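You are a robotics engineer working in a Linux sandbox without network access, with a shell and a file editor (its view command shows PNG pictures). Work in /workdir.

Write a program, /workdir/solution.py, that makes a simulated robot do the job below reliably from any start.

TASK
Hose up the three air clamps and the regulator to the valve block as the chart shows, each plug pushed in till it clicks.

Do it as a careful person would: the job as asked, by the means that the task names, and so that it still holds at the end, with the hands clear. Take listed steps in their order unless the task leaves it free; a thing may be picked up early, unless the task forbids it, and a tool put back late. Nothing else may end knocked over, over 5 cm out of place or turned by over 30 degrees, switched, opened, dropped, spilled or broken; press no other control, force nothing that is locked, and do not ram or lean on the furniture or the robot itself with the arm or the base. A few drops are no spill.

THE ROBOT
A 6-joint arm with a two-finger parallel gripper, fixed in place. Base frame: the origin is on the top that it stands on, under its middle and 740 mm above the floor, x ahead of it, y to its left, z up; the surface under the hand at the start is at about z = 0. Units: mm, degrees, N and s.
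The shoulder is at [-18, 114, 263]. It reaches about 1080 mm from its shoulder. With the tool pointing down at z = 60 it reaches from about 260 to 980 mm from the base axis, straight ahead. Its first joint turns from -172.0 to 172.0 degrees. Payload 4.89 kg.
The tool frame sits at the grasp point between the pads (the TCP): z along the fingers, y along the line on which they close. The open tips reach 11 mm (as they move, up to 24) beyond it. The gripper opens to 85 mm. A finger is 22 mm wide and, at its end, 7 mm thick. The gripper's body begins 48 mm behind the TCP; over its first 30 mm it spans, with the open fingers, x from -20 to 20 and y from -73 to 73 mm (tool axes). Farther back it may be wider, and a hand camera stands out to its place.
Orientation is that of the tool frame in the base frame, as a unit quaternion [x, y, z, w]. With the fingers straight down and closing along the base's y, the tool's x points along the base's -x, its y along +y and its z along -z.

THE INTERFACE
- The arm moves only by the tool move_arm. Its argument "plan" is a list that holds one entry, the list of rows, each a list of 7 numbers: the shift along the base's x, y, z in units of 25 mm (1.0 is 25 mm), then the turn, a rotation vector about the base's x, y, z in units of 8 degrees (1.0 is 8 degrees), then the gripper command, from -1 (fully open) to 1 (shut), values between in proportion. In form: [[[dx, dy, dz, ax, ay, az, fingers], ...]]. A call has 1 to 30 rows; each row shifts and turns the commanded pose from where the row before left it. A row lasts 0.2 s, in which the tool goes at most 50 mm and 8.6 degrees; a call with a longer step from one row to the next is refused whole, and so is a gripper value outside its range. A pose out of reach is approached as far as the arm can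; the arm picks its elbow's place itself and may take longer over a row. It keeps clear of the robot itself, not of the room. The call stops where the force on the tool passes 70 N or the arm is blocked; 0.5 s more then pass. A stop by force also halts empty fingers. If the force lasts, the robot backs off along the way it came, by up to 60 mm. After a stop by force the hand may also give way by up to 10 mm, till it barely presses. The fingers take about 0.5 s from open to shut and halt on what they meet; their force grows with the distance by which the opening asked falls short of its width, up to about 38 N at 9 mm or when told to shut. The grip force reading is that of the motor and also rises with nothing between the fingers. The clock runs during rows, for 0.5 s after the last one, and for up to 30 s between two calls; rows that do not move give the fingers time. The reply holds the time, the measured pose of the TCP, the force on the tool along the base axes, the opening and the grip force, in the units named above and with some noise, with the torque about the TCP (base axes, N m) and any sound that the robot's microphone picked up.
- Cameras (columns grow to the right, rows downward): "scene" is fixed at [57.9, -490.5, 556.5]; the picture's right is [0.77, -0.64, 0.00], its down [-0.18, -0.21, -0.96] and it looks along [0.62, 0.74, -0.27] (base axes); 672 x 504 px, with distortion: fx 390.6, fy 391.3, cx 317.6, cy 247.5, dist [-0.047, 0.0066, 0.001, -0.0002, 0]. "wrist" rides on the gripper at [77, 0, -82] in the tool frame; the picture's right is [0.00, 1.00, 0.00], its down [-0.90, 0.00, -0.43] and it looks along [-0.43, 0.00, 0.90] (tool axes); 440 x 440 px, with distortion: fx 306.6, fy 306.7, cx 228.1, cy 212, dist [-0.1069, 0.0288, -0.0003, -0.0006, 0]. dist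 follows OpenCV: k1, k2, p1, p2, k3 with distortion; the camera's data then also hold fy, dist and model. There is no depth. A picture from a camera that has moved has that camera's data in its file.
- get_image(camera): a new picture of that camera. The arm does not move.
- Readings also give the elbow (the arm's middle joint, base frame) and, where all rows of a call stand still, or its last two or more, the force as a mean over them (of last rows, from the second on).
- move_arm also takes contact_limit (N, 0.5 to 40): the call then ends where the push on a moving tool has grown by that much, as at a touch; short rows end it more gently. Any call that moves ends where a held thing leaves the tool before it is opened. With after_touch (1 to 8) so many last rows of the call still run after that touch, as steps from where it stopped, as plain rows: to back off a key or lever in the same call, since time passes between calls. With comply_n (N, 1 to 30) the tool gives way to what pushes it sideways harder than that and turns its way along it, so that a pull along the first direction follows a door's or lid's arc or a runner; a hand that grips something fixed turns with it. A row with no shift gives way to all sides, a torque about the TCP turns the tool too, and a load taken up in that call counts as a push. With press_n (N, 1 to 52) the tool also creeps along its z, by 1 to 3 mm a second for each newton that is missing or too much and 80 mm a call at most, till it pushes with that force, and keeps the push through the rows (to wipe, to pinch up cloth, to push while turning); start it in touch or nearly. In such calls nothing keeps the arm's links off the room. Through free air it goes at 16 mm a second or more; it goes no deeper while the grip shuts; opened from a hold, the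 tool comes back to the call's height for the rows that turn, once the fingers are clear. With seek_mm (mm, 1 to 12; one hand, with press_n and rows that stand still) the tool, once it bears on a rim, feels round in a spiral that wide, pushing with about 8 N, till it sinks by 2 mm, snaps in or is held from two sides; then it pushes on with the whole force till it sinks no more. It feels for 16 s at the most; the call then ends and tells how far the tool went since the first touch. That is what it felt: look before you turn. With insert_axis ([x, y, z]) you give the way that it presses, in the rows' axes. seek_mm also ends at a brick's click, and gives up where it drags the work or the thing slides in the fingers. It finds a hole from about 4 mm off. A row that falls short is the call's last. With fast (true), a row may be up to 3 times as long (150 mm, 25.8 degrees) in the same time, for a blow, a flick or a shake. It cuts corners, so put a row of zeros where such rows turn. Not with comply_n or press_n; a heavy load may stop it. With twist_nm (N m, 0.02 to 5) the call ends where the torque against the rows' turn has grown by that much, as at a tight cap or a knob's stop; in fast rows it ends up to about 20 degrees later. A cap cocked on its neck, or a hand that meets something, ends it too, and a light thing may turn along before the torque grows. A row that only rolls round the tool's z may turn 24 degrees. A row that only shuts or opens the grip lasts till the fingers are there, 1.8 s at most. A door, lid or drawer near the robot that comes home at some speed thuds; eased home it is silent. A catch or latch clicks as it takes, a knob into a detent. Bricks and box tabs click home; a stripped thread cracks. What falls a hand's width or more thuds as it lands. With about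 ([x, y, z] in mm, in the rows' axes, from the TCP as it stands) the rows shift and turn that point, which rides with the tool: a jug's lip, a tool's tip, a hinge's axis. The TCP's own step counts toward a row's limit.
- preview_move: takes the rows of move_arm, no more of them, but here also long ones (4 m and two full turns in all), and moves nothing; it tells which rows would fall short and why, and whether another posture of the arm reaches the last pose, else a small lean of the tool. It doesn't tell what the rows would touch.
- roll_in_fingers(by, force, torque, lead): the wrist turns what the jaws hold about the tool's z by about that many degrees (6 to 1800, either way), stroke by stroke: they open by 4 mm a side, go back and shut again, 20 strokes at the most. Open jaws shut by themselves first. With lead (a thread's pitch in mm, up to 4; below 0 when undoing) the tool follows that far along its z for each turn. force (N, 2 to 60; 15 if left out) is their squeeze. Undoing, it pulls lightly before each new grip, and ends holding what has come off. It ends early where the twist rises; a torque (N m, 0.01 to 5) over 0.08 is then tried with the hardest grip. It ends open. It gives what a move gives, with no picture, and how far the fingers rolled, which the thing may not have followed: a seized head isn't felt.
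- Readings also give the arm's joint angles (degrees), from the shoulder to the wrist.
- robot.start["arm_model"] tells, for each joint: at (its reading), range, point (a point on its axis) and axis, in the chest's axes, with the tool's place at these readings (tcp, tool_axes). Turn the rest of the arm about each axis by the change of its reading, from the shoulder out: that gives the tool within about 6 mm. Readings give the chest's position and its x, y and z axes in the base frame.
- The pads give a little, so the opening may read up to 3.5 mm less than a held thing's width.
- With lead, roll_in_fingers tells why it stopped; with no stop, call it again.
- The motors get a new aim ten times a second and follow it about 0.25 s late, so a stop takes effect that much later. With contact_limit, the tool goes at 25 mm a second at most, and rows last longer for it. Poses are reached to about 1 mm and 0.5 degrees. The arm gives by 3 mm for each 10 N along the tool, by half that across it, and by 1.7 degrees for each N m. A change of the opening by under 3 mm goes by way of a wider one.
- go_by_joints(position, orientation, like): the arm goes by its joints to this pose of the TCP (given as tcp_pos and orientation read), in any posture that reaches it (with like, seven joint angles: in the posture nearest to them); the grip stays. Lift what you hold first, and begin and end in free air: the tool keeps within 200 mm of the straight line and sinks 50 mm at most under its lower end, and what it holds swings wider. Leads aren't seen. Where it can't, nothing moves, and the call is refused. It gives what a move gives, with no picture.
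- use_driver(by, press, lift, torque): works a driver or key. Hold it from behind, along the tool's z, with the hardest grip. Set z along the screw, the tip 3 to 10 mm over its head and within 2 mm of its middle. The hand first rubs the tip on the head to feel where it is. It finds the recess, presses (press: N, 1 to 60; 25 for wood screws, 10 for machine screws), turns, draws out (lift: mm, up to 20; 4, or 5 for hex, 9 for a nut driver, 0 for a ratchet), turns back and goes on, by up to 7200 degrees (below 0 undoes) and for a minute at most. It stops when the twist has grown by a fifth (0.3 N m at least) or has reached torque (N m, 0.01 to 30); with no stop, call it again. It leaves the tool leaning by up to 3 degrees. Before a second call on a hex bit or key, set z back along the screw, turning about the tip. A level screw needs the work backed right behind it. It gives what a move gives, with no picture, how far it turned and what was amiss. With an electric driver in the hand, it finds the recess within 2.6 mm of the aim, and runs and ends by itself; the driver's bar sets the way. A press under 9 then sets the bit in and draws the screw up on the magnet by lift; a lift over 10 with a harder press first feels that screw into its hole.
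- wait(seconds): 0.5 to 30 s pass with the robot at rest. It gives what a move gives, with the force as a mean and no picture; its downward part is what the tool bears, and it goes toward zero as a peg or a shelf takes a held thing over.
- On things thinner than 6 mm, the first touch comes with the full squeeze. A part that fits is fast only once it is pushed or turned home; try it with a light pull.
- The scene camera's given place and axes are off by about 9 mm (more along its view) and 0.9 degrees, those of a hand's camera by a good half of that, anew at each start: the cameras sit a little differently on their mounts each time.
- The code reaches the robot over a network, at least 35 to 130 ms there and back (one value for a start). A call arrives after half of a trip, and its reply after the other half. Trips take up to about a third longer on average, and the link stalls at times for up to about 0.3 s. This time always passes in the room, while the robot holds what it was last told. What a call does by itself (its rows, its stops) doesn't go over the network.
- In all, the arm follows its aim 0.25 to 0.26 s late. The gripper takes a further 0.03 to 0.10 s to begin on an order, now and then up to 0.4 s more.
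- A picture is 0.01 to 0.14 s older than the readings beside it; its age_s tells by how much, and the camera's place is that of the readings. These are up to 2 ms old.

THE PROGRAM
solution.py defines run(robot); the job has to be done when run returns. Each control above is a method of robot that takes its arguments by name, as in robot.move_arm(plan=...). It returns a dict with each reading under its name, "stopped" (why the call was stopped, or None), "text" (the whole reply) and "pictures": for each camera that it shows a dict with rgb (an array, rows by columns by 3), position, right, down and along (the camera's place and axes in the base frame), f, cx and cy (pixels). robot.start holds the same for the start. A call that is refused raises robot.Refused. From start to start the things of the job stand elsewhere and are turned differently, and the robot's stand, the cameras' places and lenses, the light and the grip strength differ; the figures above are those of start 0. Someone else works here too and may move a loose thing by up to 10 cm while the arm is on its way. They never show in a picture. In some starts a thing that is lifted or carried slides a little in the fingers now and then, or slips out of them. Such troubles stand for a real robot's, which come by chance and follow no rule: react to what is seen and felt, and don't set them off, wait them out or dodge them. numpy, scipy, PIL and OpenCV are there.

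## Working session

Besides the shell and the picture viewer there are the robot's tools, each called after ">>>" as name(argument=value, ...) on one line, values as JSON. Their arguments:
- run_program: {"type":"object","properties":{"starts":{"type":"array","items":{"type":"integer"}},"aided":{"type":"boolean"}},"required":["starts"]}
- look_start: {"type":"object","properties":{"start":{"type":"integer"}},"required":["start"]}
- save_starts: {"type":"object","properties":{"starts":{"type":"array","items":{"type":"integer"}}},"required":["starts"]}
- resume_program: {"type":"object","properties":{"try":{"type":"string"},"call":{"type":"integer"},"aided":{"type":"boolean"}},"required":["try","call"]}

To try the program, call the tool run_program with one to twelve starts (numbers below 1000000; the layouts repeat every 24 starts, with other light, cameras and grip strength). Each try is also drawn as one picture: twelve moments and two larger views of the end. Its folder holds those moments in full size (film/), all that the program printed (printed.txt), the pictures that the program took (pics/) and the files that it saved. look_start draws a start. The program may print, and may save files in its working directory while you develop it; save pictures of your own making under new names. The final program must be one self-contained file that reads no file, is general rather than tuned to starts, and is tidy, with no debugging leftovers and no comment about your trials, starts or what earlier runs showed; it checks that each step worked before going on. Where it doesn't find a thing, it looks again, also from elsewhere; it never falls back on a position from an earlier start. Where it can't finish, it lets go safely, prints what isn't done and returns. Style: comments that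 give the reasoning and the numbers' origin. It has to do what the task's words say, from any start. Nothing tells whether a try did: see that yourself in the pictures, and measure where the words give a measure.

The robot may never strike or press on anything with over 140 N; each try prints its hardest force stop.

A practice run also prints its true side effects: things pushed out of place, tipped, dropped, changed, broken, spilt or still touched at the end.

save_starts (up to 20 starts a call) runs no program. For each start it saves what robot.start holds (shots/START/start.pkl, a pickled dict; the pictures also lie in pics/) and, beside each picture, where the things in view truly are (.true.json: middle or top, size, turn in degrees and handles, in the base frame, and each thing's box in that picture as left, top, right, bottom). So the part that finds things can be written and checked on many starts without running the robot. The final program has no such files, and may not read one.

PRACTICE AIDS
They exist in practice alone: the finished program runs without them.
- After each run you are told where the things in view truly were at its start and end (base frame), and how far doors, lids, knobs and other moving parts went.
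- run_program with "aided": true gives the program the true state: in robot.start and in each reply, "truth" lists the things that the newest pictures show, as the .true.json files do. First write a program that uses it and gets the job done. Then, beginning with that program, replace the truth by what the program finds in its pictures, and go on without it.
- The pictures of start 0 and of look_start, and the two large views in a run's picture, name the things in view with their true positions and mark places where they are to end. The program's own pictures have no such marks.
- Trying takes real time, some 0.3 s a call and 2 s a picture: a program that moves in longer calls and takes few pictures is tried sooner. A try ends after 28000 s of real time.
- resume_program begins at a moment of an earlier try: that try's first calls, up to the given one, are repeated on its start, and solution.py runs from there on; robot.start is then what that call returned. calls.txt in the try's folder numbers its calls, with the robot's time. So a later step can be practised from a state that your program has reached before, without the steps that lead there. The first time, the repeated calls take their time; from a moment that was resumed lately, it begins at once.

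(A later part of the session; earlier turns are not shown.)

>>> run_program(starts=[24,25,26,27,28,29,30,31,32,33,34,35])

```text
start 24: the program ran to its end; ended at 31 s after 22 calls; force stops 0; side effects: none; picture: runs/012_start24/film.png
truly, at the start (base frame, mm): red air hose middle [437.0, 128.0, 4.0]; red hose plug middle [318.0, 179.0, 8.0], turned 56.0 degrees; red hose plug middle [344.0, 218.0, 8.0], turned 56.0 degrees; blue air hose middle [408.0, 268.0, 4.0]; blue hose plug middle [279.0, 277.0, 8.0], turned 75.0 degrees; blue hose plug middle [292.0, 323.0, 8.0], turned 75.0 degrees; yellow air hose middle [425.0, 596.0, 17.0]; yellow hose plug middle [382.0, 477.0, 10.0], turned -16.0 degrees; yellow hose plug middle [357.0, 493.0, 10.0], turned -39.0 degrees; blue air hose middle [402.0, 470.0, 4.0]; blue hose plug middle [286.0, 528.0, 8.0], turned 54.0 degrees; blue hose plug middle [314.0, 563.0, 8.0], turned 54.0 degrees; yellow air hose middle [404.0, 668.0, 4.0]; yellow hose plug middle [286.0, 620.0, 8.0], turned 101.0 degrees; yellow hose plug middle [274.0, 664.0, 8.0], turned 101.0 degrees; blue air hose middle [468.0, 678.0, 10.0]
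truly, at the end (base frame, mm): red air hose middle [437.0, 128.0, 4.0]; red hose plug middle [318.0, 179.0, 8.0], turned 56.0 degrees; red hose plug middle [344.0, 218.0, 8.0], turned 56.0 degrees; blue air hose middle [408.0, 268.0, 4.0]; blue hose plug middle [279.0, 277.0, 8.0], turned 75.0 degrees; blue hose plug middle [292.0, 323.0, 8.0], turned 75.0 degrees; yellow air hose middle [425.0, 596.0, 17.0]; yellow hose plug middle [382.0, 477.0, 10.0], turned -16.0 degrees; yellow hose plug middle [357.0, 493.0, 10.0], turned -39.0 degrees; blue air hose middle [402.0, 470.0, 4.0]; blue hose plug middle [286.0, 528.0, 8.0], turned 54.0 degrees; blue hose plug middle [314.0, 563.0, 8.0], turned 54.0 degrees; yellow air hose middle [404.0, 668.0, 4.0]; yellow hose plug middle [286.0, 620.0, 8.0], turned 101.0 degrees; yellow hose plug middle [274.0, 664.0, 8.0], turned 101.0 degrees; blue air hose middle [468.0, 678.0, 10.0]
cal [209.84 442.09  -0.68 180.01] [ 1.97 -1.14 -1.47  0.36 -0.04  0.69] 0.06

start 25: the program ran to its end; ended at 30 s after 22 calls; force stops 0; side effects: none; picture: runs/012_start25/film.png
truly, at the start (base frame, mm): red air hose middle [264.0, -391.0, 4.0]; red hose plug middle [226.0, -267.0, 8.0], turned 6.0 degrees; red hose plug middle [273.0, -262.0, 8.0], turned 6.0 degrees; blue air hose middle [408.0, -378.0, 6.0]; blue hose plug middle [340.0, -271.0, 8.0], turned 22.0 degrees; blue hose plug middle [363.0, -260.0, 8.0], turned 31.0 degrees; yellow air hose middle [450.0, -351.0, 6.0]; yellow hose plug middle [448.0, -223.0, 8.0], turned -9.0 degrees; yellow hose plug middle [491.0, -229.0, 8.0], turned -9.0 degrees; blue air hose middle [573.0, -294.0, 4.0]; blue hose plug middle [544.0, -168.0, 8.0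], turned 2.0 degrees; blue hose plug middle [591.0, -166.0, 8.0], turned 2.0 degrees; yellow air hose middle [635.0, -332.0, 6.0]; yellow hose plug middle [634.0, -201.0, 8.0], turned -8.0 degrees; yellow hose plug middle [659.0, -210.0, 8.0], turned 2.0 degrees; blue air hose middle [702.0, -300.0, 6.0]
truly, at the end (base frame, mm): red air hose middle [264.0, -391.0, 4.0]; red hose plug middle [226.0, -267.0, 8.0], turned 6.0 degrees; red hose plug middle [273.0, -262.0, 8.0], turned 6.0 degrees; blue air hose middle [408.0, -378.0, 6.0]; blue hose plug middle [340.0, -271.0, 8.0], turned 22.0 degrees; blue hose plug middle [363.0, -260.0, 8.0], turned 31.0 degrees; yellow air hose middle [450.0, -351.0, 6.0]; yellow hose plug middle [448.0, -223.0, 8.0], turned -9.0 degrees; yellow hose plug middle [491.0, -229.0, 8.0], turned -9.0 degrees; blue air hose middle [573.0, -294.0, 4.0]; blue hose plug middle [544.0, -168.0, 8.0], turned 2.0 degrees; yellow air hose middle [635.0, -332.0, 6.0]; blue air hose middle [702.0, -300.0, 6.0]
cal [ 441.64 -110.53   -1.3    89.98] [ 4.41 -1.33  5.54 -0.19 -0.64  0.47] 0.09

start 26: the program ran to its end; ended at 30 s after 22 calls; force stops 0; side effects: none; picture: runs/012_start26/film.png
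truly, at the start (base frame, mm): red air hose middle [234.0, -376.0, 10.0]; red hose plug middle [266.0, -254.0, 8.0], turned 168.0 degrees; red hose plug middle [316.0, -282.0, 8.0], turned 136.0 degrees; blue air hose middle [306.0, -338.0, 4.0]; blue hose plug middle [324.0, -210.0, 8.0], turned -20.0 degrees; blue hose plug middle [370.0, -225.0, 8.0], turned -18.0 degrees; yellow air hose middle [492.0, -368.0, 4.0]; yellow hose plug middle [446.0, -247.0, 8.0], turned 10.0 degrees; yellow hose plug middle [493.0, -239.0, 8.0], turned 10.0 degrees; blue air hose middle [579.0, -324.0, 4.0]; blue hose plug middle [548.0, -200.0, 8.0], turned 4.0 degrees; blue hose plug middle [595.0, -196.0, 8.0], turned 3.0 degrees; yellow air hose middle [654.0, -357.0, 4.0]; yellow hose plug middle [636.0, -228.0, 8.0], turned -3.0 degrees; yellow hose plug middle [684.0, -233.0, 8.0], turned -2.0 degrees; blue air hose middle [838.0, -344.0, 4.0]
truly, at the end (base frame, mm): red air hose middle [234.0, -376.0, 10.0]; blue air hose middle [306.0, -338.0, 4.0]; yellow hose plug middle [493.0, -239.0, 8.0], turned 10.0 degrees; blue air hose middle [579.0, -324.0, 4.0]; blue hose plug middle [548.0, -200.0, 8.0], turned 4.0 degrees; blue hose plug middle [595.0, -196.0, 8.0], turned 3.0 degrees; yellow air hose middle [654.0, -357.0, 4.0]; yellow hose plug middle [636.0, -228.0, 8.0], turned -3.0 degrees; yellow hose plug middle [846.0, -220.0, 8.0], turned 30.0 degrees; yellow hose plug middle [886.0, -196.0, 8.0], turned 30.0 degrees
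cal [ 4.4111e+02 -1.1034e+02 -3.3000e-01  9.0050e+01] [-0.45  7.29  5.35  0.33  0.16 -0.44] 0.08

start 27: the program ran to its end; ended at 30 s after 22 calls; force stops 0; side effects: none; picture: runs/012_start27/film.png
truly, at the start (base frame, mm): red air hose middle [385.0, 217.0, 4.0]; red hose plug middle [258.0, 192.0, 8.0], turned 91.0 degrees; red hose plug middle [258.0, 239.0, 8.0], turned 91.0 degrees; blue air hose middle [393.0, 390.0, 20.0]; blue hose plug middle [289.0, 316.0, 9.0], turned 107.0 degrees; blue hose plug middle [275.0, 345.0, 8.0], turned 116.0 degrees; yellow air hose middle [400.0, 426.0, 12.0]; yellow hose plug middle [275.0, 434.0, 9.0], turned -87.0 degrees; yellow hose plug middle [279.0, 457.0, 10.0], turned -111.0 degrees; blue air hose middle [388.0, 543.0, 4.0]; blue hose plug middle [267.0, 499.0, 8.0], turned 99.0 degrees; blue hose plug middle [259.0, 545.0, 8.0], turned 99.0 degrees; yellow air hose middle [453.0, 672.0, 8.0]; yellow hose plug middle [333.0, 623.0, 8.0], turned 103.0 degrees; yellow hose plug middle [328.0, 656.0, 8.0], turned 108.0 degrees; blue air hose middle [436.0, 683.0, 7.0]
truly, at the end (base frame, mm): red air hose middle [385.0, 217.0, 4.0]; red hose plug middle [258.0, 192.0, 8.0], turned 91.0 degrees; red hose plug middle [258.0, 239.0, 8.0], turned 91.0 degrees; blue air hose middle [393.0, 390.0, 20.0]; blue hose plug middle [289.0, 316.0, 9.0], turned 107.0 degrees; blue hose plug middle [275.0, 345.0, 8.0], turned 116.0 degrees; yellow air hose middle [400.0, 426.0, 12.0]; yellow hose plug middle [275.0, 434.0, 9.0], turned -87.0 degrees; yellow hose plug middle [279.0, 457.0, 10.0], turned -111.0 degrees; blue air hose middle [388.0, 543.0, 4.0]; blue hose plug middle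 [267.0, 499.0, 8.0], turned 99.0 degrees; blue hose plug middle [259.0, 545.0, 8.0], turned 99.0 degrees; yellow air hose middle [453.0, 672.0, 8.0]; yellow hose plug middle [333.0, 623.0, 8.0], turned 103.0 degrees; yellow hose plug middle [328.0, 656.0, 8.0], turned 108.0 degrees; blue air hose middle [436.0, 683.0, 7.0]
cal [ 2.0986e+02  4.4161e+02 -1.1000e-01  1.8001e+02] [-2.1   0.99 -6.05 -0.05 -0.02  0.34] 0.08

start 28: the program ran to its end; ended at 31 s after 22 calls; force stops 0; side effects: none; picture: runs/012_start28/film.png
truly, at the start (base frame, mm): red air hose middle [524.0, 272.0, 6.0]; red hose plug middle [419.0, 179.0, 8.0], turned 120.0 degrees; red hose plug middle [389.0, 309.0, 8.0], turned 87.0 degrees; blue air hose middle [411.0, 306.0, 4.0]; blue hose plug middle [280.0, 292.0, 8.0], turned 86.0 degrees; blue hose plug middle [289.0, 341.0, 8.0], turned 88.0 degrees; yellow air hose middle [387.0, 435.0, 4.0]; yellow hose plug middle [258.0, 442.0, 8.0], turned 76.0 degrees; yellow hose plug middle [270.0, 487.0, 8.0], turned 76.0 degrees; blue air hose middle [408.0, 642.0, 6.0]; blue hose plug middle [313.0, 555.0, 8.0], turned 123.0 degrees; blue hose plug middle [293.0, 586.0, 8.0], turned 125.0 degrees; yellow air hose middle [420.0, 689.0, 6.0]; yellow hose plug middle [293.0, 668.0, 8.0], turned 90.0 degrees; yellow hose plug middle [294.0, 708.0, 8.0], turned 92.0 degrees; blue air hose middle [393.0, 803.0, 4.0]
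truly, at the end (base frame, mm): red air hose middle [524.0, 272.0, 6.0]; red hose plug middle [419.0, 179.0, 8.0], turned 120.0 degrees; red hose plug middle [389.0, 309.0, 8.0], turned 87.0 degrees; blue air hose middle [411.0, 306.0, 4.0]; blue hose plug middle [280.0, 292.0, 8.0], turned 86.0 degrees; blue hose plug middle [289.0, 341.0, 8.0], turned 88.0 degrees; yellow air hose middle [387.0, 435.0, 4.0]; yellow hose plug middle [258.0, 442.0, 8.0], turned 76.0 degrees; yellow hose plug middle [270.0, 487.0, 8.0], turned 76.0 degrees; blue air hose middle [408.0, 642.0, 6.0]; blue hose plug middle [313.0, 555.0, 8.0], turned 123.0 degrees; blue hose plug middle [293.0, 586.0, 8.0], turned 125.0 degrees; yellow air hose middle [420.0, 689.0, 6.0]; yellow hose plug middle [293.0, 668.0, 8.0], turned 90.0 degrees; yellow hose plug middle [294.0, 708.0, 8.0], turned 92.0 degrees; blue air hose middle [393.0, 803.0, 4.0]
cal [ 2.1015e+02  4.4280e+02 -4.2000e-01  1.7998e+02] [-1.51  1.43 -8.99  0.34  0.02 -0.39] 0.09

start 29: the program ran to its end; ended at 28 s after 22 calls; force stops 0; side effects: none; picture: runs/012_start29/film.png
truly, at the start (base frame, mm): red air hose middle [372.0, 135.0, 4.0]; red hose plug middle [248.0, 171.0, 8.0], turned 64.0 degrees; red hose plug middle [269.0, 213.0, 8.0], turned 64.0 degrees; blue air hose middle [423.0, 344.0, 4.0]; blue hose plug middle [300.0, 302.0, 8.0], turned 98.0 degrees; blue hose plug middle [294.0, 349.0, 8.0], turned 98.0 degrees; yellow air hose middle [458.0, 438.0, 4.0]; yellow hose plug middle [329.0, 447.0, 8.0], turned 75.0 degrees; yellow hose plug middle [341.0, 493.0, 8.0], turned 75.0 degrees; blue air hose middle [387.0, 542.0, 4.0]; blue hose plug middle [262.0, 511.0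, 8.0], turned 93.0 degrees; blue hose plug middle [259.0, 558.0, 8.0], turned 93.0 degrees; yellow air hose middle [417.0, 631.0, 4.0]; yellow hose plug middle [289.0, 644.0, 8.0], turned 74.0 degrees; yellow hose plug middle [302.0, 689.0, 8.0], turned 74.0 degrees; blue air hose middle [401.0, 748.0, 4.0]
truly, at the end (base frame, mm): red air hose middle [372.0, 135.0, 4.0]; red hose plug middle [248.0, 171.0, 8.0], turned 64.0 degrees; red hose plug middle [269.0, 213.0, 8.0], turned 64.0 degrees; blue air hose middle [423.0, 344.0, 4.0]; blue hose plug middle [300.0, 302.0, 8.0], turned 98.0 degrees; blue hose plug middle [294.0, 349.0, 8.0], turned 98.0 degrees; yellow air hose middle [458.0, 438.0, 4.0]; yellow hose plug middle [329.0, 447.0, 8.0], turned 75.0 degrees; yellow hose plug middle [341.0, 493.0, 8.0], turned 75.0 degrees; blue air hose middle [387.0, 542.0, 4.0]; blue hose plug middle [262.0, 511.0, 8.0], turned 93.0 degrees; blue hose plug middle [259.0, 558.0, 8.0], turned 93.0 degrees; yellow air hose middle [417.0, 631.0, 4.0]; yellow hose plug middle [289.0, 644.0, 8.0], turned 74.0 degrees; yellow hose plug middle [302.0, 689.0, 8.0], turned 74.0 degrees; blue air hose middle [401.0, 748.0, 4.0]
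cal [209.5  442.7   -1.62 179.94] [-2.1  -1.27 -5.55  0.13 -0.62 -0.29] 0.07

start 30: the program ran to its end; ended at 33 s after 22 calls; force stops 0; side effects: none; picture: runs/012_start30/film.png
truly, at the start (base frame, mm): red air hose middle [195.0, -299.0, 4.0]; red hose plug middle [158.0, -176.0, 8.0], turned 6.0 degrees; red hose plug middle [204.0, -171.0, 8.0], turned 6.0 degrees; blue air hose middle [334.0, -353.0, 4.0]; blue hose plug middle [334.0, -224.0, 8.0], turned -10.0 degrees; blue hose plug middle [380.0, -232.0, 8.0], turned -10.0 degrees; yellow air hose middle [471.0, -336.0, 4.0]; yellow hose plug middle [430.0, -214.0, 8.0], turned 8.0 degrees; yellow hose plug middle [476.0, -207.0, 8.0], turned 8.0 degrees; blue air hose middle [591.0, -310.0, 7.0]; blue hose plug middle [540.0, -190.0, 8.0], turned 14.0 degrees; blue hose plug middle [584.0, -183.0, 8.0], turned 14.0 degrees; yellow air hose middle [654.0, -344.0, 6.0]; yellow hose plug middle [654.0, -217.0, 8.0], turned -12.0 degrees; yellow hose plug middle [703.0, -223.0, 8.0], turned -12.0 degrees; blue air hose middle [796.0, -364.0, 4.0]
truly, at the end (base frame, mm): red air hose middle [195.0, -299.0, 4.0]; red hose plug middle [158.0, -176.0, 8.0], turned 6.0 degrees; red hose plug middle [204.0, -171.0, 8.0], turned 6.0 degrees; blue air hose middle [334.0, -353.0, 4.0]; blue hose plug middle [334.0, -224.0, 8.0], turned -10.0 degrees; blue hose plug middle [380.0, -232.0, 8.0], turned -10.0 degrees; yellow air hose middle [471.0, -336.0, 4.0]; yellow hose plug middle [430.0, -214.0, 8.0], turned 8.0 degrees; yellow hose plug middle [476.0, -207.0, 8.0], turned 8.0 degrees; blue air hose middle [591.0, -310.0, 7.0]; blue hose plug middle [540.0, -190.0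, 8.0], turned 14.0 degrees; yellow air hose middle [654.0, -344.0, 6.0]
cal [ 441.95 -110.12   -0.85   90.  ] [ 0.03  4.22  0.58 -0.12 -0.43  0.21] 0.09

start 31: the program ran to its end; ended at 32 s after 22 calls; force stops 0; side effects: none; picture: runs/012_start31/film.png
truly, at the start (base frame, mm): red air hose middle [489.0, 213.0, 4.0]; red hose plug middle [361.0, 200.0, 8.0], turned 85.0 degrees; red hose plug middle [365.0, 247.0, 8.0], turned 85.0 degrees; blue air hose middle [391.0, 314.0, 4.0]; blue hose plug middle [262.0, 306.0, 8.0], turned 83.0 degrees; blue hose plug middle [268.0, 353.0, 8.0], turned 83.0 degrees; yellow air hose middle [417.0, 427.0, 4.0]; yellow hose plug middle [288.0, 421.0, 8.0], turned 82.0 degrees; yellow hose plug middle [294.0, 468.0, 8.0], turned 82.0 degrees; blue air hose middle [413.0, 487.0, 7.0]; blue hose plug middle [290.0, 495.0, 9.0], turned -87.0 degrees; blue hose plug middle [297.0, 536.0, 8.0], turned -118.0 degrees; yellow air hose middle [407.0, 594.0, 4.0]; yellow hose plug middle [283.0, 624.0, 8.0], turned 66.0 degrees; yellow hose plug middle [295.0, 660.0, 8.0], turned 68.0 degrees; blue air hose middle [439.0, 759.0, 7.0]
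truly, at the end (base frame, mm): red air hose middle [489.0, 213.0, 4.0]; red hose plug middle [361.0, 200.0, 8.0], turned 85.0 degrees; red hose plug middle [365.0, 247.0, 8.0], turned 85.0 degrees; blue air hose middle [391.0, 314.0, 4.0]; blue hose plug middle [268.0, 353.0, 8.0], turned 83.0 degrees; blue air hose middle [413.0, 487.0, 7.0]; blue hose plug middle [297.0, 536.0, 8.0], turned -118.0 degrees; yellow air hose middle [407.0, 594.0, 4.0]; yellow hose plug middle [283.0, 624.0, 8.0], turned 66.0 degrees; yellow hose plug middle [295.0, 660.0, 8.0], turned 68.0 degrees; blue air hose middle [439.0, 759.0, 7.0]; blue hose plug middle [316.0, 720.0, 8.0], turned 97.0 degrees; blue hose plug middle [311.0, 766.0, 8.0], turned 98.0 degrees; yellow air hose middle [463.0, 778.0, 7.0]; yellow hose plug middle [341.0, 825.0, 8.0], turned 59.0 degrees; yellow hose plug middle [376.0, 876.0, 8.0], turned 53.0 degrees
cal [208.84 442.56  -0.8  180.  ] [-0.82  7.4  -8.68  0.42 -0.25 -0.2 ] 0.08

start 32: the program ran to its end; ended at 32 s after 22 calls; force stops 0; side effects: none; picture: runs/012_start32/film.png
truly, at the start (base frame, mm): red air hose middle [460.0, 192.0, 4.0]; red hose plug middle [337.0, 153.0, 8.0], turned 97.0 degrees; red hose plug middle [331.0, 199.0, 8.0], turned 98.0 degrees; blue air hose middle [395.0, 349.0, 5.0]; blue hose plug middle [302.0, 260.0, 8.0], turned 123.0 degrees; blue hose plug middle [275.0, 300.0, 8.0], turned 122.0 degrees; yellow air hose middle [433.0, 344.0, 13.0]; yellow hose plug middle [308.0, 357.0, 8.0], turned -92.0 degrees; yellow hose plug middle [317.0, 391.0, 8.0], turned -114.0 degrees; blue air hose middle [394.0, 444.0, 6.0]; blue hose plug middle [271.0, 483.0, 8.0], turned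 63.0 degrees; blue hose plug middle [291.0, 521.0, 8.0], turned 64.0 degrees; yellow air hose middle [462.0, 553.0, 4.0]; yellow hose plug middle [334.0, 565.0, 8.0], turned 74.0 degrees; yellow hose plug middle [347.0, 610.0, 8.0], turned 74.0 degrees; blue air hose middle [395.0, 689.0, 4.0]
truly, at the end (base frame, mm): red air hose middle [460.0, 192.0, 4.0]; red hose plug middle [337.0, 153.0, 8.0], turned 97.0 degrees; blue hose plug middle [275.0, 300.0, 8.0], turned 122.0 degrees; blue air hose middle [394.0, 444.0, 6.0]; blue hose plug middle [291.0, 521.0, 8.0], turned 64.0 degrees; yellow air hose middle [462.0, 553.0, 4.0]; yellow hose plug middle [334.0, 565.0, 8.0], turned 74.0 degrees; yellow hose plug middle [347.0, 610.0, 8.0], turned 74.0 degrees; blue air hose middle [395.0, 689.0, 4.0]; blue hose plug middle [269.0, 665.0, 8.0], turned 90.0 degrees; blue hose plug middle [268.0, 712.0, 8.0], turned 90.0 degrees; yellow air hose middle [399.0, 775.0, 4.0]; yellow hose plug middle [271.0, 796.0, 8.0], turned 70.0 degrees; yellow hose plug middle [288.0, 840.0, 8.0], turned 70.0 degrees
cal [ 2.1034e+02  3.9193e+02 -2.0000e-01  1.7999e+02] [-3.43 -4.6  -1.97  0.05 -0.43 -0.32] 0.07

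start 33: the program ran to its end; ended at 29 s after 22 calls; force stops 0; side effects: none; picture: runs/012_start33/film.png
truly, at the start (base frame, mm): red air hose middle [323.0, 105.0, 4.0]; red hose plug middle [195.0, 116.0, 8.0], turned 75.0 degrees; red hose plug middle [207.0, 161.0, 8.0], turned 75.0 degrees; blue air hose middle [364.0, 202.0, 4.0]; blue hose plug middle [241.0, 242.0, 8.0], turned 61.0 degrees; blue hose plug middle [264.0, 283.0, 8.0], turned 61.0 degrees; yellow air hose middle [349.0, 388.0, 4.0]; yellow hose plug middle [231.0, 336.0, 8.0], turned 103.0 degrees; yellow hose plug middle [220.0, 382.0, 8.0], turned 103.0 degrees; blue air hose middle [385.0, 491.0, 4.0]; blue hose plug middle [257.0, 483.0, 8.0], turned 83.0 degrees; blue hose plug middle [262.0, 530.0, 8.0], turned 83.0 degrees; yellow air hose middle [364.0, 598.0, 4.0]; yellow hose plug middle [237.0, 572.0, 8.0], turned 91.0 degrees; yellow hose plug middle [237.0, 619.0, 8.0], turned 91.0 degrees; blue air hose middle [410.0, 687.0, 4.0]
truly, at the end (base frame, mm): red air hose middle [323.0, 105.0, 4.0]; red hose plug middle [195.0, 116.0, 8.0], turned 75.0 degrees; red hose plug middle [207.0, 161.0, 8.0], turned 75.0 degrees; blue air hose middle [364.0, 202.0, 4.0]; blue hose plug middle [241.0, 242.0, 8.0], turned 61.0 degrees; blue hose plug middle [264.0, 283.0, 8.0], turned 61.0 degrees; yellow air hose middle [349.0, 388.0, 4.0]; yellow hose plug middle [231.0, 336.0, 8.0], turned 103.0 degrees; yellow hose plug middle [220.0, 382.0, 8.0], turned 103.0 degrees; blue air hose middle [385.0, 491.0, 4.0]; blue hose plug middle [257.0, 483.0, 8.0], turned 83.0 degrees; blue hose plug middle [262.0, 530.0, 8.0], turned 83.0 degrees; yellow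 air hose middle [364.0, 598.0, 4.0]; yellow hose plug middle [237.0, 572.0, 8.0], turned 91.0 degrees; yellow hose plug middle [237.0, 619.0, 8.0], turned 91.0 degrees; blue air hose middle [410.0, 687.0, 4.0]
cal [158.87 392.5   -1.36 180.  ] [ 4.15 -1.1  12.1   0.65 -0.5   0.07] 0.06

start 34: the program ran to its end; ended at 30 s after 22 calls; force stops 0; side effects: none; picture: runs/012_start34/film.png
truly, at the start (base frame, mm): red air hose middle [228.0, -313.0, 4.0]; red hose plug middle [224.0, -184.0, 8.0], turned -9.0 degrees; red hose plug middle [270.0, -191.0, 8.0], turned -9.0 degrees; blue air hose middle [302.0, -301.0, 4.0]; blue hose plug middle [320.0, -173.0, 8.0], turned -19.0 degrees; blue hose plug middle [365.0, -188.0, 8.0], turned -19.0 degrees; yellow air hose middle [441.0, -288.0, 4.0]; yellow hose plug middle [435.0, -159.0, 8.0], turned -8.0 degrees; yellow hose plug middle [481.0, -165.0, 8.0], turned -8.0 degrees; blue air hose middle [547.0, -253.0, 6.0]; blue hose plug middle [531.0, -125.0, 8.0], turned -2.0 degrees; blue hose plug middle [561.0, -128.0, 8.0], turned 3.0 degrees; yellow air hose middle [602.0, -250.0, 6.0]; yellow hose plug middle [615.0, -122.0, 8.0], turned -17.0 degrees; yellow hose plug middle [656.0, -132.0, 8.0], turned -15.0 degrees; blue air hose middle [727.0, -308.0, 4.0]
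truly, at the end (base frame, mm): red air hose middle [228.0, -313.0, 4.0]; red hose plug middle [224.0, -184.0, 8.0], turned -9.0 degrees; red hose plug middle [270.0, -191.0, 8.0], turned -9.0 degrees; blue air hose middle [302.0, -301.0, 4.0]; blue hose plug middle [320.0, -173.0, 8.0], turned -19.0 degrees; blue hose plug middle [365.0, -188.0, 8.0], turned -19.0 degrees; yellow air hose middle [441.0, -288.0, 4.0]; yellow hose plug middle [435.0, -159.0, 8.0], turned -8.0 degrees; yellow hose plug middle [481.0, -165.0, 8.0], turned -8.0 degrees; blue air hose middle [547.0, -253.0, 6.0]; blue hose plug middle [531.0, -125.0, 8.0], turned -2.0 degrees; blue hose plug middle [561.0, -128.0, 8.0], turned 3.0 degrees; yellow air hose middle [602.0, -250.0, 6.0]; yellow hose plug middle [615.0, -122.0, 8.0], turned -17.0 degrees; yellow hose plug middle [656.0, -132.0, 8.0], turned -15.0 degrees; blue air hose middle [727.0, -308.0, 4.0]
cal [442.36 -60.55  -0.91  89.96] [ 4.93  2.56  2.64 -0.08  0.07 -0.71] 0.12

start 35: the program ran to its end; ended at 32 s after 22 calls; force stops 0; side effects: none; picture: runs/012_start35/film.png
truly, at the start (base frame, mm): red air hose middle [281.0, -301.0, 9.0]; red hose plug middle [169.0, -236.0, 8.0], turned 50.0 degrees; red hose plug middle [192.0, -211.0, 8.0], turned 54.0 degrees; blue air hose middle [307.0, -291.0, 6.0]; blue hose plug middle [264.0, -175.0, 9.0], turned -153.0 degrees; blue hose plug middle [292.0, -165.0, 8.0], turned -178.0 degrees; yellow air hose middle [442.0, -292.0, 4.0]; yellow hose plug middle [411.0, -167.0, 8.0], turned 4.0 degrees; yellow hose plug middle [458.0, -164.0, 8.0], turned 3.0 degrees; blue air hose middle [529.0, -277.0, 4.0]; blue hose plug middle [546.0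, -148.0, 8.0], turned -18.0 degrees; blue hose plug middle [590.0, -164.0, 8.0], turned -18.0 degrees; yellow air hose middle [646.0, -268.0, 4.0]; yellow hose plug middle [645.0, -139.0, 8.0], turned -10.0 degrees; yellow hose plug middle [692.0, -147.0, 8.0], turned -10.0 degrees; blue air hose middle [826.0, -269.0, 14.0]
truly, at the end (base frame, mm): red air hose middle [281.0, -301.0, 9.0]; red hose plug middle [169.0, -236.0, 8.0], turned 50.0 degrees; red hose plug middle [192.0, -211.0, 8.0], turned 54.0 degrees; blue air hose middle [307.0, -291.0, 6.0]; blue hose plug middle [264.0, -175.0, 9.0], turned -153.0 degrees; blue hose plug middle [292.0, -165.0, 8.0], turned -178.0 degrees; yellow air hose middle [442.0, -292.0, 4.0]; yellow hose plug middle [411.0, -167.0, 8.0], turned 4.0 degrees; yellow hose plug middle [458.0, -164.0, 8.0], turned 3.0 degrees; blue air hose middle [529.0, -277.0, 4.0]; blue hose plug middle [546.0, -148.0, 8.0], turned -18.0 degrees; blue hose plug middle [590.0, -164.0, 8.0], turned -18.0 degrees; yellow air hose middle [646.0, -268.0, 4.0]; yellow hose plug middle [645.0, -139.0, 8.0], turned -10.0 degrees; yellow hose plug middle [692.0, -147.0, 8.0], turned -10.0 degrees; blue air hose middle [826.0, -269.0, 14.0]
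cal [442.79 -60.66  -1.62  89.96] [-0.09 -5.21  8.92  0.07 -0.35 -0.11] 0.07
```

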